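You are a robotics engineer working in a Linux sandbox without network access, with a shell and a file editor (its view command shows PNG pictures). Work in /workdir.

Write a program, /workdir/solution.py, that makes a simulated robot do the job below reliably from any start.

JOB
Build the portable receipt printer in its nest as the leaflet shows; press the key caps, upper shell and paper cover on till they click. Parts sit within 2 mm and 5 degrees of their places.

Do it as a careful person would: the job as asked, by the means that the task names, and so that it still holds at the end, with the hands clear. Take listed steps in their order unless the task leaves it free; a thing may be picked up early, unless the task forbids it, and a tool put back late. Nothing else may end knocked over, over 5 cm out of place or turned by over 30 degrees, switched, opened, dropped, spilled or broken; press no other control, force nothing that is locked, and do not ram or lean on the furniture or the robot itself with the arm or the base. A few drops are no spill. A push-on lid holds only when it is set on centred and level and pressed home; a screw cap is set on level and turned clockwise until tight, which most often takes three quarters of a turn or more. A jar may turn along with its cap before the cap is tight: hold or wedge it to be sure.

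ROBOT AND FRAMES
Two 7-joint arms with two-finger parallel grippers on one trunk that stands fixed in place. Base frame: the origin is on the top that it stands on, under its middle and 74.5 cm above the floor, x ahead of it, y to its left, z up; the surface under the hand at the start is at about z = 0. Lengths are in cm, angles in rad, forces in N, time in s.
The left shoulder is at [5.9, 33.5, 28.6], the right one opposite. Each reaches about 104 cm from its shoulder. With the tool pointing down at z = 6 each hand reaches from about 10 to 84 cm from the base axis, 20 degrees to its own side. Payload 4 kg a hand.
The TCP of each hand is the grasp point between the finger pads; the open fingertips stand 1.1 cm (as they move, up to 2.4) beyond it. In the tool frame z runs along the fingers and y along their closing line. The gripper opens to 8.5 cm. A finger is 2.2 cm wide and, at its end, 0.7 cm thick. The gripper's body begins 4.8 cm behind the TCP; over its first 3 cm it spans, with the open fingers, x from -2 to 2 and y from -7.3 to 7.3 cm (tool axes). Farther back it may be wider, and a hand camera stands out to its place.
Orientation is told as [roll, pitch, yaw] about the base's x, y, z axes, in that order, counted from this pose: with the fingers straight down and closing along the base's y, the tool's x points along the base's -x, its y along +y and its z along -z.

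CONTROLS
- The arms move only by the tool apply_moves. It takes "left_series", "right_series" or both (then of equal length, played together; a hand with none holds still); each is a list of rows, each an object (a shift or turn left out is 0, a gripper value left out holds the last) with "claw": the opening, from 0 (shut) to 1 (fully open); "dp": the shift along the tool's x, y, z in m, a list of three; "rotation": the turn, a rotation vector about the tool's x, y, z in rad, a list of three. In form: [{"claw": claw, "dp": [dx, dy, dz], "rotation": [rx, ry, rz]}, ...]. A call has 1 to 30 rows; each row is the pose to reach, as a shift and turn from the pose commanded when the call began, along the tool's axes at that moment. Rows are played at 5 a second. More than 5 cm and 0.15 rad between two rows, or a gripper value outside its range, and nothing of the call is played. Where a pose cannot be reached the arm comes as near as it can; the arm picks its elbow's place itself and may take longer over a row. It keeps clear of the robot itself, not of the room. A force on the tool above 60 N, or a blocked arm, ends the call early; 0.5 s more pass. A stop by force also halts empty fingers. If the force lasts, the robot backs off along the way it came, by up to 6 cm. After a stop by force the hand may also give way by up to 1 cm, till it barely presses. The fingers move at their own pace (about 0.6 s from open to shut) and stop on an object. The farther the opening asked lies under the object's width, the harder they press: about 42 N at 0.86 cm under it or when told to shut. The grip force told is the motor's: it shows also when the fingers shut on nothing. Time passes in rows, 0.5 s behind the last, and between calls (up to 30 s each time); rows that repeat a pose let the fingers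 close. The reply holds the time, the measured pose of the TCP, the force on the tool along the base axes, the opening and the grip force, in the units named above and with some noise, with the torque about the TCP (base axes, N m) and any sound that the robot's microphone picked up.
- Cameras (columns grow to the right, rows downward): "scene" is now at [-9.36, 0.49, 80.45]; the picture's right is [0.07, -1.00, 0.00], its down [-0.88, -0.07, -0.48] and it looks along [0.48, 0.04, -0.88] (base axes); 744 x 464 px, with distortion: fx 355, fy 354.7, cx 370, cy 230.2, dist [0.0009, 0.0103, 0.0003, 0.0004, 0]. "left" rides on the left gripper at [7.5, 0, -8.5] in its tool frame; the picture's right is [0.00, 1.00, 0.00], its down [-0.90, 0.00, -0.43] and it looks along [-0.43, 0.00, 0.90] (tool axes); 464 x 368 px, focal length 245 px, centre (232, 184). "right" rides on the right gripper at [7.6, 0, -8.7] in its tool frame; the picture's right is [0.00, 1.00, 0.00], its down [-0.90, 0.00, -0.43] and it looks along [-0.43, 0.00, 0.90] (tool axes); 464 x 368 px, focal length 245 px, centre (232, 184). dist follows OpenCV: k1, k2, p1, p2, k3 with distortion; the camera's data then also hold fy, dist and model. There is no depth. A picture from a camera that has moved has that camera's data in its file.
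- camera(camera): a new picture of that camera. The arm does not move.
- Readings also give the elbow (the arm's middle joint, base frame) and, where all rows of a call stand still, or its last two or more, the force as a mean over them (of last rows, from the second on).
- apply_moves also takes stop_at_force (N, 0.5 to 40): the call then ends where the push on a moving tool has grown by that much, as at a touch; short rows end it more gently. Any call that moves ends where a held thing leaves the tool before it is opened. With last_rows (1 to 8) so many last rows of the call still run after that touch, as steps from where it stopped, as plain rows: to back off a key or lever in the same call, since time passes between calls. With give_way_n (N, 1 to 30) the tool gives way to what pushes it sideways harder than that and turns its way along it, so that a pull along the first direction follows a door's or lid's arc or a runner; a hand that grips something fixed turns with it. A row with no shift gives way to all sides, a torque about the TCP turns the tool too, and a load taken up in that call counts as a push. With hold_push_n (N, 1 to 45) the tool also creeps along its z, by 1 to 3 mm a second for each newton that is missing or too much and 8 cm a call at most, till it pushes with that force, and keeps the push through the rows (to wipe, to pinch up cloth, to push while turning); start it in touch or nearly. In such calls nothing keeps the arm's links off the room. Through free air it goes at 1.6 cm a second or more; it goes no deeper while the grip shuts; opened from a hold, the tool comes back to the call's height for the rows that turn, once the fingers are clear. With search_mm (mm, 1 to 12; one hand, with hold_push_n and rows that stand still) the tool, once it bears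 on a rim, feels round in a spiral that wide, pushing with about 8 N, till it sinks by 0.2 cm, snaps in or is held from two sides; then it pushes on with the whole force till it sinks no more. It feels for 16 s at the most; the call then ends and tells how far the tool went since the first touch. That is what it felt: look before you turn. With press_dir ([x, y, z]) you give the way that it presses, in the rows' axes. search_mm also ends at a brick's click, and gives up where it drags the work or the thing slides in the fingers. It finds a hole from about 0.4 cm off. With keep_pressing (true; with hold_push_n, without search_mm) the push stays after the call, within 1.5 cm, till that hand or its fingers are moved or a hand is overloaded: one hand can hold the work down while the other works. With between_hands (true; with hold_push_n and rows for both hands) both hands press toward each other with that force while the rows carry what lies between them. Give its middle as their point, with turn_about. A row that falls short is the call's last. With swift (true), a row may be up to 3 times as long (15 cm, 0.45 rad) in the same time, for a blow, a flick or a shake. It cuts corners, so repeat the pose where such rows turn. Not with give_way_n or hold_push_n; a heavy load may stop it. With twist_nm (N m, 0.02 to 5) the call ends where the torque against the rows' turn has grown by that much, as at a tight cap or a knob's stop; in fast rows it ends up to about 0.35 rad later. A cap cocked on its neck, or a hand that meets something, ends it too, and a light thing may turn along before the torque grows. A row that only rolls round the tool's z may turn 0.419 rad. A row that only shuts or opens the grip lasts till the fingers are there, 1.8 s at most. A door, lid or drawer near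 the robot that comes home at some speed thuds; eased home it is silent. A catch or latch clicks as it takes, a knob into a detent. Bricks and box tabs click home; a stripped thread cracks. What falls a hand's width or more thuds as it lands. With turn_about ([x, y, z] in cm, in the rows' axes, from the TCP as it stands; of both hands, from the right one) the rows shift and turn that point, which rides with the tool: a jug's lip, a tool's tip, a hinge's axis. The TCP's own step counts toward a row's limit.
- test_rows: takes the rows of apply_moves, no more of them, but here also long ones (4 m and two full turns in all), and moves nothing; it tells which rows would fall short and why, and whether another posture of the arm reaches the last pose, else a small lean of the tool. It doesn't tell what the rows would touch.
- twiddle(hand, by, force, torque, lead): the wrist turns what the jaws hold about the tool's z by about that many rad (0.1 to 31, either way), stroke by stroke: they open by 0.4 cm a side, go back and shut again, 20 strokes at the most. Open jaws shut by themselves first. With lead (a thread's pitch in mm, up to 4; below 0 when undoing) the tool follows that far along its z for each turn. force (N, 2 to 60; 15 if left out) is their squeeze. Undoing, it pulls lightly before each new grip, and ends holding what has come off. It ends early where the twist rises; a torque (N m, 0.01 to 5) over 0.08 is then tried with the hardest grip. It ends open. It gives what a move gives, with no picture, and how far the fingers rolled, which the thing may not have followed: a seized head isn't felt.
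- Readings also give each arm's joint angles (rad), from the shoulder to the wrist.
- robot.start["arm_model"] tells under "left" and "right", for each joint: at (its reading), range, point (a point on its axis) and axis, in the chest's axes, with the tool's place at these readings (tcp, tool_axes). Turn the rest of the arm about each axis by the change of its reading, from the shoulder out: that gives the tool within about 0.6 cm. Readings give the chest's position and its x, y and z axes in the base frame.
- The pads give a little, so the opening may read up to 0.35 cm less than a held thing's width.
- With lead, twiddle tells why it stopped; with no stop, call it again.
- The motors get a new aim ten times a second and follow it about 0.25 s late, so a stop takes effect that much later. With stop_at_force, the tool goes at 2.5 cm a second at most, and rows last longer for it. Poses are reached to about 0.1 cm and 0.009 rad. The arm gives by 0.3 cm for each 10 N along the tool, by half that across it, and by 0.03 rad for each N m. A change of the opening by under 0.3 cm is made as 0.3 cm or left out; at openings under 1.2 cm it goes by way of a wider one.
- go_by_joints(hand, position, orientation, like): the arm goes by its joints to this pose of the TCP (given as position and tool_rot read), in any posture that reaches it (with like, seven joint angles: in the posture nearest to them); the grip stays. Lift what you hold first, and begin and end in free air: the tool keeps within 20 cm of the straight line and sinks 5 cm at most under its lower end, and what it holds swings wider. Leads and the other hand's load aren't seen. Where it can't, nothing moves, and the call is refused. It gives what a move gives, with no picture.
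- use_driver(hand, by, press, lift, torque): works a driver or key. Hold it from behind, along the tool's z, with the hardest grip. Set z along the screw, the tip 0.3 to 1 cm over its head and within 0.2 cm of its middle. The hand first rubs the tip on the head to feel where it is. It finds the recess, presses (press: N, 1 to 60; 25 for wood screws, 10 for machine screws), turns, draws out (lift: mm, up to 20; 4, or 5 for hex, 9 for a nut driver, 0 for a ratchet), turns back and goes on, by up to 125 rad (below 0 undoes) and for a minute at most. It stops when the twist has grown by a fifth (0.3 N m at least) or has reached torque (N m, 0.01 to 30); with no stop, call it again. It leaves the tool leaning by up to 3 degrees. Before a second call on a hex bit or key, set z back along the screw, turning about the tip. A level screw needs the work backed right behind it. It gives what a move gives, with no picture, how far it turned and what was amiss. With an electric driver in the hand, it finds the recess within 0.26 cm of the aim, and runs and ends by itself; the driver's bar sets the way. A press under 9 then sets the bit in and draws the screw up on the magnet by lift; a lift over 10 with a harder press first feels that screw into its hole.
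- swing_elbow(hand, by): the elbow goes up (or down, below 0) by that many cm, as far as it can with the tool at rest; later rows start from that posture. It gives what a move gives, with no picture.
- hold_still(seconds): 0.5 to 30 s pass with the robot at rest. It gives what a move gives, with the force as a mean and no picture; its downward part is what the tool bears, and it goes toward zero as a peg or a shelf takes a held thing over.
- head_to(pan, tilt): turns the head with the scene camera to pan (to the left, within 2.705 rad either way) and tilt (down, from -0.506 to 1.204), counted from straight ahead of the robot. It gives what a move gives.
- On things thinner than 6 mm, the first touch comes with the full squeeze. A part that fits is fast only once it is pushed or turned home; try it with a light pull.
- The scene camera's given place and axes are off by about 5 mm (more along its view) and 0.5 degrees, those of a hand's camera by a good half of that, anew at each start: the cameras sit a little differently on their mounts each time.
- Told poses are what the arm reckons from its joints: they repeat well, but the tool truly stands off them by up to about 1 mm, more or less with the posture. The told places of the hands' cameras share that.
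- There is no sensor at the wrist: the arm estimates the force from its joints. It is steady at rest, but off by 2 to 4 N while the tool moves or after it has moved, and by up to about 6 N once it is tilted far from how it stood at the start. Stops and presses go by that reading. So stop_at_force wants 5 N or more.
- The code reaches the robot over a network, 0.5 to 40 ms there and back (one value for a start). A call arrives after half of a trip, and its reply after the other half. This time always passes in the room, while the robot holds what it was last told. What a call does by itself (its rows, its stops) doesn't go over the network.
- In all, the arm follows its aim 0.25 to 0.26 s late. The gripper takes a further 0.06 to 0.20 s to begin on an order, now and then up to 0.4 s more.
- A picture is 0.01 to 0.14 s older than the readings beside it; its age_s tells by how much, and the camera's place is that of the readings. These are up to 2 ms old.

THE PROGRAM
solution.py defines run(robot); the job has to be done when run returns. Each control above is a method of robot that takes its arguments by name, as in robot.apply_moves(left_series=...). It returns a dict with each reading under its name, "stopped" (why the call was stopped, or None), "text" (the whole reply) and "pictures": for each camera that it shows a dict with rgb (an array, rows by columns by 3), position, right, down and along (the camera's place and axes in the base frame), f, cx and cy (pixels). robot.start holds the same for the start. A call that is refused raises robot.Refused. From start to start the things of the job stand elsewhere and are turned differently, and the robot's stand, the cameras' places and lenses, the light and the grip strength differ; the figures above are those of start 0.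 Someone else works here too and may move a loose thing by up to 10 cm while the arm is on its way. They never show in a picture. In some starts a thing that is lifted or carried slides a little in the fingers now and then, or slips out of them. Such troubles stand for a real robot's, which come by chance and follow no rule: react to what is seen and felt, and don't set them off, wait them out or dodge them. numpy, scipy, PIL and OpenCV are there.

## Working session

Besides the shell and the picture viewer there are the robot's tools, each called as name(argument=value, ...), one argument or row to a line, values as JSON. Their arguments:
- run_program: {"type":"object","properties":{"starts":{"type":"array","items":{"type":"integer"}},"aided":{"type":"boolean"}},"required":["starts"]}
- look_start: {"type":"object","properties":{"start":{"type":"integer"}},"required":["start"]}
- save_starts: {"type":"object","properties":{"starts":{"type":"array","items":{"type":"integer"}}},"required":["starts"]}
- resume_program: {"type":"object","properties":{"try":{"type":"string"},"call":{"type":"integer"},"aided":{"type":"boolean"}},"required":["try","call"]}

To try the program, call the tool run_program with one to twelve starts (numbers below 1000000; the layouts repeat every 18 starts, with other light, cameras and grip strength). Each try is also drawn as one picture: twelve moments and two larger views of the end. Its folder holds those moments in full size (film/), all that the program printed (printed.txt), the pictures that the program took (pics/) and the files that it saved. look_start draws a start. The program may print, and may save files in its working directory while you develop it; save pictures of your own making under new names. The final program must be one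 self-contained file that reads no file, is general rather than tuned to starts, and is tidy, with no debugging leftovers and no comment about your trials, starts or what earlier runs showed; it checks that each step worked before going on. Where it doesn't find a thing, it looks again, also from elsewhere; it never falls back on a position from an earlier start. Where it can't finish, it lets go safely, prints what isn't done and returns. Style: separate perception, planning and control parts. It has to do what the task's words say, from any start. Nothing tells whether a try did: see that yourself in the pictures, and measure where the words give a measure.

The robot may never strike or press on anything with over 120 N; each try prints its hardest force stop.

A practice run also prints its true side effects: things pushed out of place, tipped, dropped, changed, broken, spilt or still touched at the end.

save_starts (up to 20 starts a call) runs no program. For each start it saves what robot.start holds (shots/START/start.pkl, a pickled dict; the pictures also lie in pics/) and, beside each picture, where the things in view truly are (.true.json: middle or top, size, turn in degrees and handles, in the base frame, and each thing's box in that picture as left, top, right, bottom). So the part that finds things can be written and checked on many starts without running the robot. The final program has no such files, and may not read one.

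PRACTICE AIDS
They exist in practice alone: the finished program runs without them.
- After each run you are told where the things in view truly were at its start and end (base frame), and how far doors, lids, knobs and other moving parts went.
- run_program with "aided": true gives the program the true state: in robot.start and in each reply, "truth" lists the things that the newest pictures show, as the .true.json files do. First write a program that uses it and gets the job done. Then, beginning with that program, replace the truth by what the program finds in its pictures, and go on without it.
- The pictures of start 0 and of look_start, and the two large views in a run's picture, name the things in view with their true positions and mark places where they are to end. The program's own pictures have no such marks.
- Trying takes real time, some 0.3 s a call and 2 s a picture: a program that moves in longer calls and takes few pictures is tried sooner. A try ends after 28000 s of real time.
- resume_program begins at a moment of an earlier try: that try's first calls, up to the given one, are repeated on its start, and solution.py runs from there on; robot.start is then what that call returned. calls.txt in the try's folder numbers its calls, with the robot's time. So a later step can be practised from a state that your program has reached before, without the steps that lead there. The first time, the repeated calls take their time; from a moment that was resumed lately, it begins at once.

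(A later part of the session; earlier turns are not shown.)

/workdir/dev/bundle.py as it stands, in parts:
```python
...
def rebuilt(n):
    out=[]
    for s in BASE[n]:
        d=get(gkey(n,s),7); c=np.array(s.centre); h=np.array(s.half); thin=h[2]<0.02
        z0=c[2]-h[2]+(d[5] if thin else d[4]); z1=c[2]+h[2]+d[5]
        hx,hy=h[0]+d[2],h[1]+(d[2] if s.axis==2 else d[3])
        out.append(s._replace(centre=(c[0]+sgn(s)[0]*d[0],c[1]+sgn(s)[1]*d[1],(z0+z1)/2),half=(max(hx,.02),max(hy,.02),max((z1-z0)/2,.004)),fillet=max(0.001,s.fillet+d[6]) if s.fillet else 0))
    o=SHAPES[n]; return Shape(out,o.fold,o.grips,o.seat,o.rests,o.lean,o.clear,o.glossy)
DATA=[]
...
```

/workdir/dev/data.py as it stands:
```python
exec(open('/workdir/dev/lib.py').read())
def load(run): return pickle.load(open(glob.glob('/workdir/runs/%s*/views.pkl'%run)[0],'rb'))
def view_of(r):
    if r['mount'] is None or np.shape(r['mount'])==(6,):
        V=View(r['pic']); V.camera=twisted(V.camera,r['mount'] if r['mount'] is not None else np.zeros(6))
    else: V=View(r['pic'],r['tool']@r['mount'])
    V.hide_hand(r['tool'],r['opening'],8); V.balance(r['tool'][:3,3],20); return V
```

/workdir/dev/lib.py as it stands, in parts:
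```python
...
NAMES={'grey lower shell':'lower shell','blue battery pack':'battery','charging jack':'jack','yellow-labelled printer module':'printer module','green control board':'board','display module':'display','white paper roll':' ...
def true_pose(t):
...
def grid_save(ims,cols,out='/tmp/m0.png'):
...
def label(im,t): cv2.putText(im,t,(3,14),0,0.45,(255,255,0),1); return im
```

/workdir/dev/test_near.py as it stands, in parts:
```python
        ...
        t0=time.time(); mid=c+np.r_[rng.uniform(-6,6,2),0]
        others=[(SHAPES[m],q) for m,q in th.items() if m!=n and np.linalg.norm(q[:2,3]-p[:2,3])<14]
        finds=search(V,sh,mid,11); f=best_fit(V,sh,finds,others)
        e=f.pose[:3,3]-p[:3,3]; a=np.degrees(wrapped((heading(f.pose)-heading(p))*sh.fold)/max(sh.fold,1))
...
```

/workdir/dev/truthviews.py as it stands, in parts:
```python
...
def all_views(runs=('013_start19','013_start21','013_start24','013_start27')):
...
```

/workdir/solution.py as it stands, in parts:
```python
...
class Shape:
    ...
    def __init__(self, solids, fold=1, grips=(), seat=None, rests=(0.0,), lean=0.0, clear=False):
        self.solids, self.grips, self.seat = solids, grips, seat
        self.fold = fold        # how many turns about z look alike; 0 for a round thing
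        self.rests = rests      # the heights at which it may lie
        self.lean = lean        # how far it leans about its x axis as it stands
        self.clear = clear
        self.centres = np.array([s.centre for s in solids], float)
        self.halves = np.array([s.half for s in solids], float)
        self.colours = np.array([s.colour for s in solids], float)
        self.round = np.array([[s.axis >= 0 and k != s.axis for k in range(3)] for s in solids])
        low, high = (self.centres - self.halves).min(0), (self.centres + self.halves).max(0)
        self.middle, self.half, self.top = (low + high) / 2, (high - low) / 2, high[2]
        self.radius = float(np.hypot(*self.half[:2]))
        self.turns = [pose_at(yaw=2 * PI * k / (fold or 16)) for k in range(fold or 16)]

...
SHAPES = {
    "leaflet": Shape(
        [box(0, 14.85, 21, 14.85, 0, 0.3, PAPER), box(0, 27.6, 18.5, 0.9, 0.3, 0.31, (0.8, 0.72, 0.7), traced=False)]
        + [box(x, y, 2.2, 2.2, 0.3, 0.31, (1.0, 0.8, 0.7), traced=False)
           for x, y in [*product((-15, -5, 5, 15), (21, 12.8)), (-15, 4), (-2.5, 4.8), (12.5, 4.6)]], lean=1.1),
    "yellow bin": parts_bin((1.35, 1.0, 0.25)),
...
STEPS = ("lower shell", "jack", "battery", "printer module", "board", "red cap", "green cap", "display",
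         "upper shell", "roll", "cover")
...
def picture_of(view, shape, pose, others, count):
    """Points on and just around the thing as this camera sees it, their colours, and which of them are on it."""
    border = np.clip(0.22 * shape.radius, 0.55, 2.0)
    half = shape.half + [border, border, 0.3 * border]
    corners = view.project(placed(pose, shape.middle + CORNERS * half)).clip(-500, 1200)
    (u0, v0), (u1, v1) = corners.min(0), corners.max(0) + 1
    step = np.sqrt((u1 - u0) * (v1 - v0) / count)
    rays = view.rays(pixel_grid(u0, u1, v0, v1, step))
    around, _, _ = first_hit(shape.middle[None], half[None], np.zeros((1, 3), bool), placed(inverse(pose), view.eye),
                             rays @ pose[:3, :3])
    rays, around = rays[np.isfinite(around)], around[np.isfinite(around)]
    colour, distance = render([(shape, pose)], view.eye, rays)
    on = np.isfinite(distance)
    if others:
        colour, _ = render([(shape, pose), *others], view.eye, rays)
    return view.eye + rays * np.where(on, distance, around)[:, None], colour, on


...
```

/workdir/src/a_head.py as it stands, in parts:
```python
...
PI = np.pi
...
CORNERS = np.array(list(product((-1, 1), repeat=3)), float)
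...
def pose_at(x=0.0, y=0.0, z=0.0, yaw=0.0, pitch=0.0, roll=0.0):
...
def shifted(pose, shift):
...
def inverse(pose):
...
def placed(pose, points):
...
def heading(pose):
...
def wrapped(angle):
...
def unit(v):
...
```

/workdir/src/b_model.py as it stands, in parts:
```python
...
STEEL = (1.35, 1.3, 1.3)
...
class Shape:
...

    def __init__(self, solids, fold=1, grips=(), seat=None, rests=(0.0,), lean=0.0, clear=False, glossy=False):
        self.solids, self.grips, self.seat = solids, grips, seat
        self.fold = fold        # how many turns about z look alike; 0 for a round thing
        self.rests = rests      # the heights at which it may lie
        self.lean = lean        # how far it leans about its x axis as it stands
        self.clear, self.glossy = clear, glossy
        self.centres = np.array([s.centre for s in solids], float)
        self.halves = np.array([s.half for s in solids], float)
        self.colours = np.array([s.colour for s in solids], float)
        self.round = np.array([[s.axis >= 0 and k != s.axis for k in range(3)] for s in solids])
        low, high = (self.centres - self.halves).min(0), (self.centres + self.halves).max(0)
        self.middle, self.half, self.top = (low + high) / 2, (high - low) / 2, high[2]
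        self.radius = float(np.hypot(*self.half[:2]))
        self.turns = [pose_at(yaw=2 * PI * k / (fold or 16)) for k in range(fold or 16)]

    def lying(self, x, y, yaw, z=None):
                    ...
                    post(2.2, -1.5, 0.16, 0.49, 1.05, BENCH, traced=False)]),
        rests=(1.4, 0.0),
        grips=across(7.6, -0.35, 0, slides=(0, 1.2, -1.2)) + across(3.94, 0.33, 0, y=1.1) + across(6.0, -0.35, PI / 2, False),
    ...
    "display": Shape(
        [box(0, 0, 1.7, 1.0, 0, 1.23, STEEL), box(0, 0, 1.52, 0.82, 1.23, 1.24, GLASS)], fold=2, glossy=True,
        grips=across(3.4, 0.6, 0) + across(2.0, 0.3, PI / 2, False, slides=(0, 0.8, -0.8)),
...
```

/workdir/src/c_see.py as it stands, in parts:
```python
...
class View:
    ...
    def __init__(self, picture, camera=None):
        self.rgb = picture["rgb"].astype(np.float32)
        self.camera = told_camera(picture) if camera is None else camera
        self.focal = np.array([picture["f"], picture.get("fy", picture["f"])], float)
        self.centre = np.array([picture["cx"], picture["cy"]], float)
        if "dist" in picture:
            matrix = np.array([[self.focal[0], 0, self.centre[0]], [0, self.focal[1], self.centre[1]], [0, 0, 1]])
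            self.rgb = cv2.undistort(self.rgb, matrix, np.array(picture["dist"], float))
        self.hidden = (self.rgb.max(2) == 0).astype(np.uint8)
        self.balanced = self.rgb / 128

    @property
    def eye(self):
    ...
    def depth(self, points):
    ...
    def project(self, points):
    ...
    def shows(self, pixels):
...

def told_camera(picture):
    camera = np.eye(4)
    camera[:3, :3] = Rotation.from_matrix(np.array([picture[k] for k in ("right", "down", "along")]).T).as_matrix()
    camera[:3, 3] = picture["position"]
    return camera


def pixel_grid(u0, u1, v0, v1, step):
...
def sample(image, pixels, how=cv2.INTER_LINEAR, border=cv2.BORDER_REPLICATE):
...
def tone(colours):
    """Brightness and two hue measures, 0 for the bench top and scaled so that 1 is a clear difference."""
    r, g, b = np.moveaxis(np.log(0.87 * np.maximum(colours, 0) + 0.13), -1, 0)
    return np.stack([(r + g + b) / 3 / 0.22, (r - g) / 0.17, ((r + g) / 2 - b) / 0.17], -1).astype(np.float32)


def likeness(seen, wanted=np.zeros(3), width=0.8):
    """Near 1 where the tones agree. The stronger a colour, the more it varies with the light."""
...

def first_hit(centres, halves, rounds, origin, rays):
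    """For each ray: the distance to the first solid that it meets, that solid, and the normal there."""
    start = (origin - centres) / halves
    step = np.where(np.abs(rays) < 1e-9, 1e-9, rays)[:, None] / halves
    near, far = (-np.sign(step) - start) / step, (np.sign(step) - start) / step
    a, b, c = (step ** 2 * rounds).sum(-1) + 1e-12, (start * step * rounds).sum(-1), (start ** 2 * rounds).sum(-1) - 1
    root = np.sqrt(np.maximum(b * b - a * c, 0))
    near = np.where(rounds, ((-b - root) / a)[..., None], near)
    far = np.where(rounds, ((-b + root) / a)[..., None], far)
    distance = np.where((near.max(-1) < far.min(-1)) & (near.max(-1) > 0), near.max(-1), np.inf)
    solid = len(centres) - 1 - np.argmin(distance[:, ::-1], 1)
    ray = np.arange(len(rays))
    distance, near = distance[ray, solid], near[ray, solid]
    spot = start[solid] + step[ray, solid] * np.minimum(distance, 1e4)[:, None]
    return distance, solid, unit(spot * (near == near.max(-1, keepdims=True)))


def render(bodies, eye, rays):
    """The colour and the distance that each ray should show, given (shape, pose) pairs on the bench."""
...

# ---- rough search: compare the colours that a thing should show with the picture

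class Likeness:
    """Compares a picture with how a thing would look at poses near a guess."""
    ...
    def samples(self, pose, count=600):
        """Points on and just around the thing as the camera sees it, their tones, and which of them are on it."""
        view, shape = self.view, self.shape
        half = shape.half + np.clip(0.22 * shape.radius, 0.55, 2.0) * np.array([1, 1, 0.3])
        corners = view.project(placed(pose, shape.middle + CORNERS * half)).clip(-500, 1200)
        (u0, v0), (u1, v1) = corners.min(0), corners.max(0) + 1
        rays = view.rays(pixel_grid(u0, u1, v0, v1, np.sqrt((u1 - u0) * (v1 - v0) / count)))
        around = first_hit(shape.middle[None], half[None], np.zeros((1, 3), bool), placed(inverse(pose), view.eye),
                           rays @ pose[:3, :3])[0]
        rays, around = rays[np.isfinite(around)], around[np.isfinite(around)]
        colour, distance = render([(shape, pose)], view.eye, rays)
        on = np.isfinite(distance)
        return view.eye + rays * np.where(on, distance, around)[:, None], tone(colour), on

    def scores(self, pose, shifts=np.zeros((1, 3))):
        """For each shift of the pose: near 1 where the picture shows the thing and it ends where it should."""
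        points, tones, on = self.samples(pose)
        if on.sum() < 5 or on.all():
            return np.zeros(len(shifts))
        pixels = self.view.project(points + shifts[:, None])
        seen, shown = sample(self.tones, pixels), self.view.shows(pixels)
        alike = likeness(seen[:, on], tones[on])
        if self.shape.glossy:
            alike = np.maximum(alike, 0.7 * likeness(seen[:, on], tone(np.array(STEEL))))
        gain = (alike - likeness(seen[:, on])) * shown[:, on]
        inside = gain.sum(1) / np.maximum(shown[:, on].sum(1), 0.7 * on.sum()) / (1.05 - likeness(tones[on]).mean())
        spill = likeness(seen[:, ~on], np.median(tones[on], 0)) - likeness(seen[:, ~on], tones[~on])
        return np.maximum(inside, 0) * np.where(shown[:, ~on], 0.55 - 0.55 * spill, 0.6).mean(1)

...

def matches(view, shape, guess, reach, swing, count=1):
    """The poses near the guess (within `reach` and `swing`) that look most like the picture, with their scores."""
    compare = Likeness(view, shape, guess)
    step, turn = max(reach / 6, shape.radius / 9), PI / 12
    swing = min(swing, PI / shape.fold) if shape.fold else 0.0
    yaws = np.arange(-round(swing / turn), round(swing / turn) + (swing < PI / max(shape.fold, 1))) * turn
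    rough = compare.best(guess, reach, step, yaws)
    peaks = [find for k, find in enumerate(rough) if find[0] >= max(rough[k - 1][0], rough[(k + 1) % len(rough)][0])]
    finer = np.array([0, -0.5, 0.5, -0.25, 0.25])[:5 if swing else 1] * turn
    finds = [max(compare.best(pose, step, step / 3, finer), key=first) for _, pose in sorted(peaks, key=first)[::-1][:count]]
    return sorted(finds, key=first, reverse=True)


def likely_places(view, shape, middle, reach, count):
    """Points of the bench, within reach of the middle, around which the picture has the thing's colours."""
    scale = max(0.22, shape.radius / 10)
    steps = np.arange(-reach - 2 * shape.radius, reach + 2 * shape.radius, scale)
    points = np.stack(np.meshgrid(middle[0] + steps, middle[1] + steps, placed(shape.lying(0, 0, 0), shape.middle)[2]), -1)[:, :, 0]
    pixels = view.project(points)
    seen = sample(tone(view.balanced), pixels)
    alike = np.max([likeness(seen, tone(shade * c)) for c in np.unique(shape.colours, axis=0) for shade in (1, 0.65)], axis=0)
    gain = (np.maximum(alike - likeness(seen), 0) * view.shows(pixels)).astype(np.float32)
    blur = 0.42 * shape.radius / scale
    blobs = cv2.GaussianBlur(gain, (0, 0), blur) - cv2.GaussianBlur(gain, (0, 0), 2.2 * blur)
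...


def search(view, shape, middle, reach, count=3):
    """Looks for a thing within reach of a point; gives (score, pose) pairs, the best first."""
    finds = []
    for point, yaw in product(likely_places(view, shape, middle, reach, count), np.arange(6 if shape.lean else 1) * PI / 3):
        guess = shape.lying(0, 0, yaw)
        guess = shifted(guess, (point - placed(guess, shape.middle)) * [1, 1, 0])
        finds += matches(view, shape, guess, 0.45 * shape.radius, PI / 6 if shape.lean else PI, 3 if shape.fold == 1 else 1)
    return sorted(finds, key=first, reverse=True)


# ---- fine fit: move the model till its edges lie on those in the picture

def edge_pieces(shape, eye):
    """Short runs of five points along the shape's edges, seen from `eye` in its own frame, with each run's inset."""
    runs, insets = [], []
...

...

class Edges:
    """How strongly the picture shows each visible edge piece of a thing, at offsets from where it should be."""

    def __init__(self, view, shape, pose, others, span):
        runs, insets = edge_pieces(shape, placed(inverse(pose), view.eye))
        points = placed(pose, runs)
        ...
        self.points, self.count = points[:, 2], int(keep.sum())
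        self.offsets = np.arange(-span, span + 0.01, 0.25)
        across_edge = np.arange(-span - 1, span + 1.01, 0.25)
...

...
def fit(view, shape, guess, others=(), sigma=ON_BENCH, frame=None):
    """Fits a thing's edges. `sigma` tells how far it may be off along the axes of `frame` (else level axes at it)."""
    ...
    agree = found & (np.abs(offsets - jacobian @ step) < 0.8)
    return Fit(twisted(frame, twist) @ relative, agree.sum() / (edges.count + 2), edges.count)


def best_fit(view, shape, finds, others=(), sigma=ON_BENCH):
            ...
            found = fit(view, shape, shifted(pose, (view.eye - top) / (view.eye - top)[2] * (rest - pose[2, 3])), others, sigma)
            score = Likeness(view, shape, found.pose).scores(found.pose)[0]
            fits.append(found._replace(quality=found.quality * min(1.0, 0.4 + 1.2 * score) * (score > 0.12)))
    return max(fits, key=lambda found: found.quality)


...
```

```bash
cd /workdir && cat > /tmp/d.py <<'E'
exec(open('/workdir/dev/truthviews.py').read())
for run,i,r,V,th in all_views(['013_start24']):
    if i==15:
        n='board'; sh=SHAPES[n]; p=th[n]; L=Likeness(V,sh,p); pts,t,on=L.samples(p); px=V.project(pts)
        print(np.percentile(sample(V.balanced,px)[on],(10,30,50,70,90),0)); print(np.percentile(sample(L.tones,px)[on],(10,30,50,70,90),0)); print(np.percentile(tone(sample(V.balanced,px))[on],(10,30,50,70,90),0))
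        print(np.percentile(sample(V.rgb,px)[on],(50),0), V.rgb[100,100]/V.balanced[100,100], V.balanced.dtype)
E
python3 /tmp/d.py
```

```text
[[0.593 0.729 0.587]
 [0.707 0.88  0.695]
 [0.767 0.921 0.752]
 [0.82  0.97  0.791]
 [1.208 1.227 1.101]]
[[-1.561 -1.321  0.392]
 [-1.063 -0.972  0.478]
 [-0.739 -0.773  0.507]
 [-0.436 -0.466  0.542]
 [ 0.184 -0.026  0.712]]
[[-1.602 -1.489  0.383]
 [-1.027 -1.054  0.48 ]
 [-0.813 -0.907  0.516]
 [-0.636 -0.478  0.561]
 [ 0.612  0.185  0.678]]
[105.047 135.047 110.656] [141.33  151.538 153.55 ] float32
```

```bash
cd /workdir && python3 - <<'E'
s=open('src/c_see.py').read()
def rep(a,b):
    global s
    assert a in s,a
    s=s.replace(a,b)
rep("(r - g) / 0.17, ((r + g) / 2 - b) / 0.17]","(r - g) / 0.11, ((r + g) / 2 - b) / 0.13]")
rep('''def first_hit(''','''def looks_like(seen, colours, shape):
    """The likeness of tones to a thing's colours, under any sheen that its surface may have."""
    return np.max([likeness(seen, tone((colours ** 2 + sheen) ** 0.5)) for sheen in shape.sheens], axis=0)


def first_hit(''')
rep("return view.eye + rays * np.where(on, distance, around)[:, None], tone(colour), on","return view.eye + rays * np.where(on, distance, around)[:, None], colour, on")
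rep("their tones, and which","their colours, and which")
rep("points, tones, on = self.samples(pose)","points, colours, on = self.samples(pose)")
rep('''        alike = likeness(seen[:, on], tones[on])
        if self.shape.glossy:
            alike = np.maximum(alike, 0.7 * likeness(seen[:, on], tone(np.array(STEEL))))
        gain = (alike - likeness(seen[:, on])) * shown[:, on]
''','''        tones = tone(colours)
        gain = (looks_like(seen[:, on], colours[on], self.shape) - likeness(seen[:, on])) * shown[:, on]
''')
rep("def likely_places(view, shape, middle, reach, count):","def likely_places(view, shape, middle, reach, others, count):")
rep("[likeness(seen, tone(shade * c)) for c","[looks_like(seen, shade * c, shape) for c")
rep('''    gain = (np.maximum(alike - likeness(seen), 0) * view.shows(pixels)).astype(np.float32)
''','''    free = view.shows(pixels)
    for other, pose in others:
        box = other.middle[None], other.half[None], np.zeros((1, 3), bool)
        rays = (points - view.eye).reshape(-1, 3) @ pose[:3, :3]
        free &= (first_hit(*box, placed(inverse(pose), view.eye), rays)[0] > 1 + 0.9 / view.eye[2]).reshape(free.shape) | (other.top < shape.top - 1)
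    gain = (np.maximum(alike - likeness(seen), 0) * free).astype(np.float32)
''')
rep("def search(view, shape, middle, reach, count=3):","def search(view, shape, middle, reach, others=(), count=3):")
rep("likely_places(view, shape, middle, reach, count), np","likely_places(view, shape, middle, reach, others, count), np")
open('src/c_see.py','w').write(s)
s=open('src/b_model.py').read()
rep("clear=False, glossy=False):","clear=False, sheens=(0.0,)):")
rep("        self.clear, self.glossy = clear, glossy\n","        self.clear = clear\n        self.sheens = sheens    # how much white light its surface may mirror\n")
rep("fold=2, glossy=True,","fold=2, sheens=(0.0, 0.3, 1.7),")
rep("        rests=(1.4, 0.0),","        rests=(1.4, 0.0), sheens=(0.0, 0.33),")
open('src/b_model.py','w').write(s)
E
sed -i 's/o.clear,o.glossy)/o.clear,o.sheens)/' dev/bundle.py; sed -i 's/finds=search(V,sh,mid,11)/finds=search(V,sh,mid,11,others)/' dev/test_near.py
time bash dev/test_near.sh
```

```text
battery        n14 bad 0  err med 0.011 max 0.018 ang med 0.16 max 0.6 q min 0.52 med 0.72 sc min 0.38 med 0.48 t 0.1
board          n24 bad 12  err med 0.008 max 0.019 ang med 0.04 max 0.1 q min 0.60 med 0.77 sc min 0.25 med 0.39 t 1.1
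       19 18 [-1.2  -2.84 -1.4 ] 164.5 q0.14 s0.14
       19 22 [-0.45 -0.92 -1.4 ] -2.5 q0.24 s0.16
       21 8 [-38.27 -10.49  -1.4 ] 92.8 q0.00 s0.04
       21 12 [ 0.39 -0.67 -1.4 ] 0.0 q0.41 s0.27
       27 11 [ 2.13 -0.56 -0.  ] -179.9 q0.24 s0.21
       27 13 [ 2.13 -0.56 -0.  ] 180.0 q0.28 s0.21
       19 15 [ 0.2  -0.86 -1.4 ] -90.1 q0.23 s0.22
       19 19 [ 0.08 -2.68 -1.4 ] 178.5 q0.14 s0.20
       19 23 [ 0.66 -0.42 -0.  ] -16.7 q0.26 s0.20
       27 10 [ 0.67 -0.31 -1.4 ] -0.0 q0.42 s0.25
       27 12 [-45.17 -29.79  -1.4 ] 104.9 q0.00 s0.02
       27 14 [ 2.12 -0.57 -0.  ] -179.8 q0.29 s0.22
cover          n25 bad 0  err med 0.014 max 0.095 ang med 0.13 max 0.8 q min 0.62 med 0.88 sc min 0.42 med 0.59 t 0.2
display        n38 bad 5  err med 0.012 max 0.090 ang med 0.20 max 2.1 q min 0.44 med 0.80 sc min 0.19 med 0.41 t 0.4
       24 43 [-2.04 -6.7  -0.  ] 22.0 q0.35 s0.27
       27 41 [0.97 0.16 0.  ] 87.9 q0.26 s0.23
       24 42 [-0.9  -5.92  0.  ] -17.7 q0.24 s0.32
       24 46 [ 5.25 -3.51 -0.  ] 20.9 q0.14 s0.34
       24 52 [-2.32 -9.05 -0.  ] 32.5 q0.23 s0.38
green cap      n46 bad 0  err med 0.019 max 0.062 ang med 0.00 max 0.0 q min 0.54 med 0.84 sc min 0.35 med 0.64 t 0.0
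jack           n20 bad 0  err med 0.015 max 0.032 ang med 0.89 max 3.4 q min 0.50 med 0.72 sc min 0.16 med 0.42 t 0.7
lower shell    n14 bad 1  err med 0.023 max 0.043 ang med 0.02 max 0.2 q min 0.73 med 0.83 sc min 0.41 med 0.56 t 0.5
       24 26 [0.28 0.04 0.01] -0.2 q0.45 s0.46
printer module n20 bad 0  err med 0.019 max 0.059 ang med 0.07 max 0.6 q min 0.60 med 0.73 sc min 0.44 med 0.52 t 0.5
red cap        n57 bad 1  err med 0.017 max 0.092 ang med 0.00 max 0.0 q min 0.56 med 0.84 sc min 0.41 med 0.64 t 0.1
       24 35 [-0.31 -0.8   0.  ] 0.0 q0.68 s0.78
roll           n28 bad 0  err med 0.033 max 0.091 ang med 0.28 max 0.6 q min 0.74 med 0.89 sc min 0.36 med 0.71 t 0.1
upper shell    n16 bad 0  err med 0.011 max 0.027 ang med 0.03 max 0.1 q min 0.80 med 0.89 sc min 0.44 med 0.52 t 0.5
real	0m54.337s
user	1m46.643s
sys	0m0.408s
```

```bash
cd /workdir && python3 - <<'E'
s=open('src/c_see.py').read()
a=s.index("    free = view.shows(pixels)\n"); b=s.index("    blur = 0.42")
s=s[:a]+'''    taken = np.isfinite(render(others, view.eye, (points - view.eye).reshape(-1, 3))[1]).reshape(alike.shape)
    gain = (np.maximum(alike - likeness(seen), 0) * view.shows(pixels) * np.where(taken, 0.3, 1)).astype(np.float32)
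'''+s[b:]
open('src/c_see.py','w').write(s)
E
sed -i "s/if m!=n and np.linalg/if m not in (n,'board rest') and np.linalg/" dev/test_near.py
cat > dev/why.py <<'E'
exec(open('/workdir/dev/truthviews.py').read())
want=[a.split(':') for a in sys.argv[1:]]
for run,i,r,V,th in all_views(sorted({'013_start'+w[0] for w in want})):
    for w in want:
        if run.endswith(w[0]) and i==int(w[1]):
            n=w[2]; sh=SHAPES[n]; p=th[n]; others=[(SHAPES[m],q) for m,q in th.items() if m not in (n,'board rest') and np.linalg.norm(q[:2,3]-p[:2,3])<14]
            d=lambda q:'%s %.0f'%((q[:3,3]-p[:3,3]).round(2),np.degrees(wrapped((heading(q)-heading(p))*sh.fold)/max(1,sh.fold)))
            print(w,'true score %.2f fit %.2f'%(Likeness(V,sh,p).scores(p)[0],fit(V,sh,p,others).quality),(likely_places(V,sh,p[:3,3],11,others,3)-p[:3,3])[:,:2].round(1).tolist())
            for s,q in search(V,sh,p[:3,3],11,others)[:4]:
                f=fit(V,sh,q,others); print('    %.2f'%s,d(q),'->',d(f.pose),'q%.2f n%d s%.2f'%(f.quality,f.count,Likeness(V,sh,f.pose).scores(f.pose)[0]))
E
python3 dev/why.py 24:43:display 24:42:display 24:46:display 24:52:display 27:41:display "24:26:lower shell" 19:22:board 24:15:board
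```

```text
['19', '22', 'board'] true score 0.39 fit 0.77 [[0.6, -0.3], [-9.5, 5.5], [10.8, -1.8]]
    0.40 [-0.1   0.01  0.  ] 1 -> [-0.   -0.01  0.  ] -0 q0.77 n126 s0.39
    0.28 [-0.1   0.01  0.  ] -179 -> [-0.14 -0.04  0.  ] 180 q0.39 n128 s0.27
    0.14 [-0.28  0.01  0.  ] -55 -> [-0.22 -0.6  -0.  ] -56 q0.20 n131 s0.13
    0.11 [-12.78   7.97   0.  ] 133 -> [-12.96   8.31   0.  ] 129 q0.26 n93 s0.11
['24', '15', 'board'] true score 0.34 fit 0.79 [[0.6, -1.8], [10.8, 0.1], [-10.5, -0.3]]
    0.33 [-0.1  -0.01  0.  ] 2 -> [ 0.01 -0.    0.  ] -0 q0.79 n131 s0.34
    0.23 [ 0.08 -0.01  0.  ] 178 -> [-0.13 -0.04  0.  ] -180 q0.46 n129 s0.23
    0.13 [-0.28 -0.73  0.  ] 55 -> [-0.52 -0.85  0.  ] 57 q0.23 n129 s0.11
    0.07 [-13.74   1.27   0.  ] -9 -> [-13.58   1.36  -0.  ] -10 q0.11 n130 s0.06
['24', '26', 'lower shell'] true score 0.45 fit 0.81 [[1.2, -0.6]]
    0.46 [0.51 0.06 0.  ] -1 -> [-0.    0.   -0.01] -0 q0.81 n173 s0.45
    0.46 [ 0.51 -0.26  0.  ] -174 -> [ 0.26  0.03 -0.01] 180 q0.36 n166 s0.41
    0.24 [-1.1   1.67  0.  ] -103 -> [-1.36  1.86 -0.  ] -101 q0.19 n168 s0.21
['24', '42', 'display'] true score 0.25 fit 0.64 [[-0.9, -0.4], [-0.6, -5.7], [7.3, -3.3]]
    0.33 [-1.01 -5.56 -0.  ] -36 -> [-1.14 -5.73  0.  ] -37 q0.12 n14 s0.32
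    0.29 [ 0.16 -1.3  -0.  ] -10 -> [-0.15 -1.79 -0.  ] -10 q0.18 n20 s0.22
    0.19 [ 5.96 -2.85 -0.  ] 1 -> [ 5.96 -3.4  -0.  ] -1 q0.09 n20 s0.13
['24', '43', 'display'] true score 0.17 fit 0.82 [[-0.2, -0.4], [-2.8, -9.2], [-1.3, -5.7]]
    0.30 [-3.72 -7.91 -0.  ] -59 -> [-3.93 -7.54 -0.  ] -58 q0.33 n4 s0.26
    0.27 [-2.25 -6.14 -0.  ] 24 -> [-2.04 -6.7  -0.  ] 22 q0.50 n8 s0.25
    0.26 [-0.79 -0.72 -0.  ] 84 -> [-0.74 -0.7  -0.  ] 89 q0.45 n20 s0.25
['24', '46', 'display'] true score 0.18 fit 0.91 [[5.5, -3.1], [-0.4, -6.1], [-0.9, -0.2]]
    0.34 [-0.42 -6.   -0.  ] -63 -> [-0.56 -5.87 -0.  ] -62 q0.14 n19 s0.34
    0.32 [ 5.52 -3.5  -0.  ] 16 -> [ 5.27 -3.75  0.  ] 18 q0.18 n20 s0.32
    0.20 [-0.06  0.01 -0.  ] 5 -> [0. 0. 0.] -0 q0.91 n20 s0.18
['24', '52', 'display'] true score 0.44 fit 0.91 [[-0.2, 0.5], [-2.6, -9.2], [7.9, -3.5]]
    0.37 [ 0.01 -0.28 -0.  ] -21 -> [ 0.04 -0.13  0.  ] -21 q0.32 n20 s0.32
    0.28 [-2.62 -9.22 -0.  ] 35 -> [-2.44 -9.02  0.  ] 37 q0.47 n15 s0.26
    0.18 [ 7.64 -2.77 -0.  ] -10 -> [ 7.42 -2.2   0.  ] -10 q0.50 n4 s0.13
['27', '41', 'display'] true score 0.20 fit 0.91 [[0.2, -1.1], [5.5, 9.5], [5.5, 0.0]]
    0.23 [ 0.75 -0.21  0.  ] 80 -> [0.96 0.1  0.  ] 84 q0.32 n20 s0.21
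    0.15 [6.61 9.55 0.  ] 72 -> [ 6.51  9.49 -0.  ] 71 q0.33 n10 s0.12
    0.10 [4.42 0.67 0.  ] -55 -> [4.86 1.02 0.  ] -55 q0.36 n20 s0.10
```

```bash
cd /workdir && python3 - <<'E'
s=open('src/c_see.py').read()
def rep(a,b):
    global s
    assert a in s,a
    s=s.replace(a,b)
a=s.index('# ---- rough search'); b=s.index('# ---- fine fit'); c=s.index('class Edges:')
pieces=s[s.index('def edge_pieces'):c]
rough='''def visible_edges(view, shape, pose, others):
    """The edge pieces that the camera should see: their points, their normals in the picture and the contrast across them."""
    runs, insets = edge_pieces(shape, placed(inverse(pose), view.eye))
    points = placed(pose, runs)
    pixels = view.project(points)
    normals = unit(np.gradient(pixels, axis=1)) @ [[0, 1], [-1, 0]]
    probes = pixels[:, 2, None] + normals[:, 2, None] * np.array([-0.6, 0.6])[:, None]
    colour, distance = render([(shape, pose), *others], view.eye, view.rays(probes.reshape(-1, 2)))
    contrast = colour[1::2] - colour[::2]
    keep = (distance.reshape(-1, 2).min(1) > 0.975 * view.depth(points[:, 2])) & (np.linalg.norm(contrast, axis=1) > 0.2)
    return placed(pose, runs - insets[:, None])[keep], normals[keep], contrast[keep]


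# ---- rough search: compare the colours and edges that a thing should show with the picture

class Likeness:
    """Compares a picture with how a thing would look at poses near a guess."""

    def __init__(self, view, shape, guess):
        self.view, self.shape = view, shape
        self.pixel = max(view.depth(placed(guess, shape.middle)) / view.focal[0], 0.03)
        self.tones = tone(cv2.GaussianBlur(view.balanced, (0, 0), max(0.3, shape.radius / 30 / self.pixel)))

    def colour_scores(self, pose, shifts=np.zeros((1, 3))):
        """For each shift of the pose: near 1 where the picture has the thing's colours, and they end where they should."""
        view, shape = self.view, self.shape
        half = shape.half + np.clip(0.22 * shape.radius, 0.55, 2.0) * np.array([1, 1, 0.3])
        corners = view.project(placed(pose, shape.middle + CORNERS * half)).clip(-500, 1200)
        (u0, v0), (u1, v1) = corners.min(0), corners.max(0) + 1
        rays = view.rays(pixel_grid(u0, u1, v0, v1, np.sqrt((u1 - u0) * (v1 - v0) / 450)))
        around = first_hit(shape.middle[None], half[None], np.zeros((1, 3), bool), placed(inverse(pose), view.eye),
                           rays @ pose[:3, :3])[0]
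        rays, around = rays[np.isfinite(around)], around[np.isfinite(around)]
        colours, distance = render([(shape, pose)], view.eye, rays)
        on, tones = np.isfinite(distance), tone(colours)
        if on.sum() < 5 or on.all():
            return np.zeros(len(shifts))
        pixels = view.project(view.eye + rays * np.where(on, distance, around)[:, None] + shifts[:, None])
        seen, shown = sample(self.tones, pixels), view.shows(pixels)
        gain = (looks_like(seen[:, on], colours[on], shape) - likeness(seen[:, on])) * shown[:, on]
        inside = gain.sum(1) / np.maximum(shown[:, on].sum(1), 0.7 * on.sum()) / (1.05 - likeness(tones[on]).mean())
        spill = likeness(seen[:, ~on], np.median(tones[on], 0)) - likeness(seen[:, ~on], tones[~on])
        return np.maximum(inside, 0) * np.where(shown[:, ~on], 0.55 - 0.55 * spill, 0.6).mean(1)

    def edge_scores(self, pose, shifts, slopes):
        """For each shift of the pose: the share of the thing's edges at which the picture brightens the right way."""
        points, normals, contrast = visible_edges(self.view, self.shape, pose, ())
        brighter = normals[:, 2] * np.sign(contrast.sum(1))[:, None]
        way = np.round(np.arctan2(brighter[:, 1], brighter[:, 0]) * 8 / PI).astype(int) % 16
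        pixels = self.view.project(points[:, 2] + shifts[:, None])
        u, v = np.moveaxis(np.round(pixels).clip(0, np.array(slopes.shape[:0:-1]) - 1).astype(int), -1, 0)
        shown = self.view.shows(pixels)
        return (slopes[way, v, u] * shown).sum(1) / (np.maximum(shown.sum(1), 0.7 * len(way)) + 1)

    def best(self, guess, reach, step, yaws):
        """For each of the turns: the best score within reach of the guess, and its pose."""
        offsets = np.arange(-np.ceil(reach / step), np.ceil(reach / step) + 1) * step
        shifts = np.array([(x, y, 0) for x in offsets for y in offsets])
        slopes, finds = self.view.slopes(int(0.7 * step / self.pixel + 0.5)), []
        for yaw in yaws:
            pose = self.shape.lying(*guess[:2, 3], heading(guess) + yaw, guess[2, 3])
            scores = np.sqrt(self.colour_scores(pose, shifts)) * self.edge_scores(pose, shifts, slopes)
            finds.append((float(scores.max()), shifted(pose, shifts[scores.argmax()])))
        return finds


'''
tail=s[s.index('def matches('):b]
s=s[:a]+pieces+rough+tail+'# ---- fine fit: move the model till its edges lie on those in the picture\n\n'+s[c:]
a=s.index("        runs, insets = edge_pieces(shape, placed(inverse(pose), view.eye))",s.index('class Edges:')); b=s.index("        self.offsets = ")
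s=s[:a]+'''        points, normals, contrast = visible_edges(view, shape, pose, others)
        keep = view.shows(view.project(points)[:, :, None] + normals[:, :, None] * np.array([-2.5, 2.5])[:, None]).all((1, 2))
        points, normals = points[keep], normals[keep]
        self.points, self.count = points[:, 2], len(points)
'''+s[b:]
rep('''

def told_camera''','''
    def slopes(self, spread):
        """For 16 directions: how clearly the picture brightens that way within `spread` pixels, from 0 to 1."""
        if spread not in self.known_slopes:
            brightness = cv2.GaussianBlur(tone(self.balanced)[..., 0], (0, 0), 0.7)
            du, dv = (cv2.Sobel(brightness, -1, 1 - k, k) / 8 for k in (0, 1))
            size = np.hypot(du, dv) + 1e-6
            disc = cv2.getStructuringElement(cv2.MORPH_ELLIPSE, (2 * spread + 1,) * 2)
            maps = [np.maximum((du * np.cos(way) + dv * np.sin(way)) / size, 0) ** 6 * size ** 2 / (size ** 2 + 0.06)
                    for way in np.arange(16, dtype=np.float32) * PI / 8]
            self.known_slopes[spread] = np.array([cv2.dilate((255 * m).astype(np.uint8), disc) for m in maps])
        return self.known_slopes[spread]


def told_camera''')
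rep("        self.balanced = self.rgb / 128\n","        self.balanced, self.known_slopes = self.rgb / 128, {}\n")
rep("(slopes[way, v, u] * shown).sum(1) /","(slopes[way, v, u] * shown).sum(1) / 255 /")
rep("Likeness(view, shape, found.pose).scores(found.pose)[0]","Likeness(view, shape, found.pose).colour_scores(found.pose)[0]")
rep("min(1.0, 0.4 + 1.2 * score) * (score > 0.12)","min(1.0, 0.6 + score) * (score > 0.05)")
rep("agree.sum() / (edges.count + 2)","agree.sum() / (edges.count + 4)")
rep("matches(view, shape, guess, 0.45 * shape.radius,","matches(view, shape, guess, 0.3 * shape.radius + 0.6,")
rep("3 if shape.fold == 1 else 1)","3 if shape.fold == 1 else 2)")
open('src/c_see.py','w').write(s)
E
sed -i 's/\.scores(/.colour_scores(/g' dev/why.py
time bash dev/test_near.sh
```

```text
battery        n14 bad 0  err med 0.011 max 0.018 ang med 0.15 max 0.6 q min 0.56 med 0.71 sc min 0.28 med 0.36 t 0.2
board          n24 bad 0  err med 0.008 max 0.019 ang med 0.04 max 0.1 q min 0.67 med 0.82 sc min 0.37 med 0.46 t 1.5
cover          n25 bad 0  err med 0.014 max 0.096 ang med 0.12 max 0.8 q min 0.57 med 0.85 sc min 0.40 med 0.58 t 0.3
display        n38 bad 0  err med 0.011 max 0.092 ang med 0.24 max 2.2 q min 0.49 med 0.82 sc min 0.25 med 0.51 t 0.7
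green cap      n46 bad 0  err med 0.020 max 0.060 ang med 0.00 max 0.0 q min 0.50 med 0.77 sc min 0.23 med 0.45 t 0.1
jack           n20 bad 2  err med 0.013 max 0.031 ang med 0.72 max 1.8 q min 0.54 med 0.71 sc min 0.23 med 0.46 t 1.1
       19 27 [0.02 0.01 0.  ] 6.2 q0.75 s0.54
       19 33 [ 0.   -0.01 -0.  ] -4.6 q0.57 s0.43
lower shell    n14 bad 0  err med 0.023 max 0.043 ang med 0.03 max 0.2 q min 0.77 med 0.83 sc min 0.51 med 0.60 t 1.2
printer module n20 bad 0  err med 0.019 max 0.059 ang med 0.08 max 0.6 q min 0.64 med 0.71 sc min 0.46 med 0.55 t 0.7
red cap        n57 bad 1  err med 0.018 max 0.091 ang med 0.00 max 0.0 q min 0.50 med 0.77 sc min 0.24 med 0.45 t 0.1
       24 35 [-0.31 -0.8   0.  ] 0.0 q0.62 s0.44
roll           n28 bad 0  err med 0.033 max 0.091 ang med 0.27 max 0.7 q min 0.67 med 0.80 sc min 0.46 med 0.63 t 0.2
upper shell    n16 bad 0  err med 0.011 max 0.027 ang med 0.03 max 0.1 q min 0.79 med 0.90 sc min 0.41 med 0.54 t 0.9
real	1m24.911s
user	2m45.706s
sys	0m1.386s
```

```bash
cd /workdir && cat > /tmp/d.py <<'E'
exec(open('/workdir/dev/lib.py').read())
ims=[]
for k in range(18):
    s=pickle.load(open('shots/%d/start.pkl'%k,'rb')); T=json.load(open('shots/%d/pics/000_scene.true.json'%k)); T=T['things'] if isinstance(T,dict) else T
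    th={NAMES[t['name']]:true_pose(t) for t in T}
    L=th.get('leaflet'); c=(pose_at(*L[:2,3],yaw=heading(L))@pose_at(0,-20.4))[:2,3] if L is not None else np.array([17.5,23])
    print(k,'pan %.2f tilt %.2f'%tuple(s['head pan, tilt']),'nest',c.round(0),'yaw %.0f'%(np.degrees(heading(L)) if L is not None else 0),'missing',[n for n in STEPS if n not in th],'far %.0f'%max(np.linalg.norm(th[n][:2,3]-c) for n in STEPS if n in th),'L',np.round(s['left_position']),'R',np.round(s['right_position']),'j3 %.1f %.1f'%(s['left_joint angles'][2],s['right_joint angles'][2]))
    if k in(2,5,7,10,13,14): ims.append(label(cv2.resize(s['pictures']['scene']['rgb'],None,fx=0.85,fy=0.85,interpolation=cv2.INTER_AREA),str(k)))
grid_save(ims,3)
E
python3 /tmp/d.py
```

```text
0 pan 0.07 tilt 1.07 nest [32. -0.] yaw -90 missing [] far 35 L [42. 18. 35.] R [ 48. -25.  30.] j3 -0.6 -1.3
1 pan 0.42 tilt 0.93 nest [33. 11.] yaw -91 missing [] far 38 L [53. 31. 28.] R [ 44. -15.  26.] j3 -1.2 -0.7
2 pan 0.03 tilt 1.12 nest [34.  2.] yaw -91 missing [] far 41 L [45. 11. 31.] R [ 48. -25.  28.] j3 -0.7 -1.2
3 pan 0.29 tilt 1.06 nest [28.  3.] yaw -91 missing [] far 42 L [43. 16. 27.] R [ 45. -31.  27.] j3 -0.7 -1.6
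4 pan 0.01 tilt 1.15 nest [33.  4.] yaw -92 missing [] far 42 L [43. 16. 30.] R [ 47. -27.  30.] j3 -0.7 -1.4
5 pan 0.41 tilt 1.15 nest [18. 23.] yaw 0 missing [] far 43 L [42. 46. 34.] R [37.  4. 29.] j3 0.7 0.1
6 pan -0.03 tilt 1.09 nest [32. -1.] yaw -87 missing [] far 36 L [45. 11. 28.] R [ 50. -22.  31.] j3 -0.5 -1.1
7 pan -0.09 tilt 1.20 nest [21.  5.] yaw -136 missing [] far 36 L [52. 35. 27.] R [45. -8. 30.] j3 -1.3 -0.4
8 pan 0.16 tilt 1.12 nest [22.  0.] yaw -88 missing [] far 36 L [50. 21. 26.] R [ 44. -13.  28.] j3 -0.9 -0.6
9 pan 0.49 tilt 1.08 nest [31. 12.] yaw -89 missing [] far 35 L [49. 38. 27.] R [38. -0. 35.] j3 1.1 0.0
10 pan 0.02 tilt 1.09 nest [33. -1.] yaw -91 missing [] far 38 L [41. 20. 34.] R [ 43. -16.  27.] j3 -1.2 -0.7
11 pan 0.24 tilt 1.20 nest [34. 11.] yaw -90 missing [] far 40 L [46. 28. 31.] R [37. -5. 31.] j3 -1.1 -0.1
12 pan 0.09 tilt 1.09 nest [33. -2.] yaw -88 missing [] far 40 L [45. 31. 26.] R [ 44. -14.  29.] j3 -0.7 -0.7
13 pan -0.15 tilt 1.15 nest [31.  3.] yaw -92 missing [] far 39 L [43. 15. 25.] R [ 43. -16.  31.] j3 -0.7 -0.8
14 pan 0.02 tilt 1.09 nest [32. -1.] yaw -93 missing [] far 41 L [46. 29. 29.] R [ 43. -16.  27.] j3 -1.1 -0.7
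15 pan 0.00 tilt 1.10 nest [34.  8.] yaw -90 missing [] far 38 L [48. 25. 24.] R [37. -8. 34.] j3 -1.2 -0.3
16 pan -0.00 tilt 1.14 nest [ 32. -10.] yaw -91 missing [] far 37 L [53. 10. 25.] R [ 48. -25.  26.] j3 -0.5 -0.9
17 pan 0.02 tilt 1.11 nest [33.  6.] yaw -90 missing [] far 41 L [41. 20. 33.] R [ 43. -15.  32.] j3 -0.6 -0.8
```

View /tmp/m0.png

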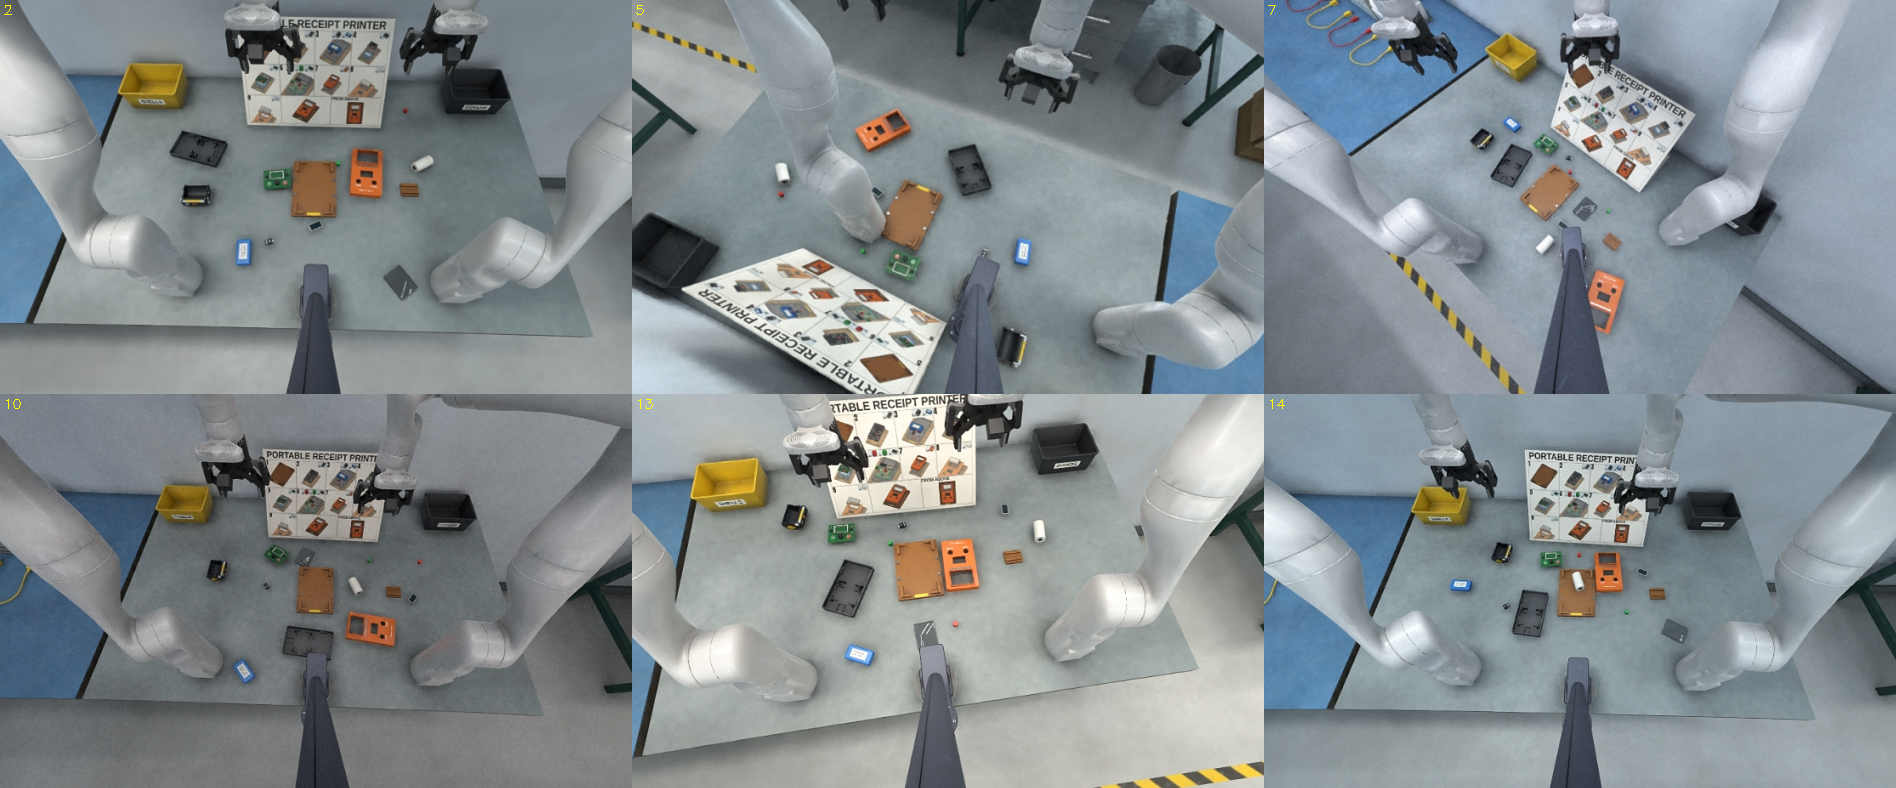

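save_starts(
  starts=[36,37,38,39,40,41,42,43,44,45,46,47,48,49,50,51,52,53,59,61],
)

```text
shots/36: start.pkl, pics/000_scene.true.json, pics/000_right.true.json, pics/000_left.true.json
shots/37: start.pkl, pics/000_scene.true.json, pics/000_right.true.json, pics/000_left.true.json
shots/38: start.pkl, pics/000_scene.true.json, pics/000_right.true.json, pics/000_left.true.json
shots/39: start.pkl, pics/000_scene.true.json, pics/000_right.true.json, pics/000_left.true.json
shots/40: start.pkl, pics/000_scene.true.json, pics/000_right.true.json, pics/000_left.true.json
shots/41: start.pkl, pics/000_scene.true.json, pics/000_right.true.json, pics/000_left.true.json
shots/42: start.pkl, pics/000_scene.true.json, pics/000_right.true.json, pics/000_left.true.json
shots/43: start.pkl, pics/000_scene.true.json, pics/000_right.true.json, pics/000_left.true.json
shots/44: start.pkl, pics/000_scene.true.json, pics/000_right.true.json, pics/000_left.true.json
shots/45: start.pkl, pics/000_scene.true.json, pics/000_right.true.json, pics/000_left.true.json
shots/46: start.pkl, pics/000_scene.true.json, pics/000_right.true.json, pics/000_left.true.json
shots/47: start.pkl, pics/000_scene.true.json, pics/000_right.true.json, pics/000_left.true.json
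shots/48: start.pkl, pics/000_scene.true.json, pics/000_right.true.json, pics/000_left.true.json
shots/49: start.pkl, pics/000_scene.true.json, pics/000_right.true.json, pics/000_left.true.json
shots/50: start.pkl, pics/000_scene.true.json, pics/000_right.true.json, pics/000_left.true.json
shots/51: start.pkl, pics/000_scene.true.json, pics/000_right.true.json, pics/000_left.true.json
shots/52: start.pkl, pics/000_scene.true.json, pics/000_right.true.json, pics/000_left.true.json
shots/53: start.pkl, pics/000_scene.true.json, pics/000_right.true.json, pics/000_left.true.json
shots/59: start.pkl, pics/000_scene.true.json, pics/000_right.true.json, pics/000_left.true.json
shots/61: start.pkl, pics/000_scene.true.json, pics/000_right.true.json, pics/000_left.true.json
```

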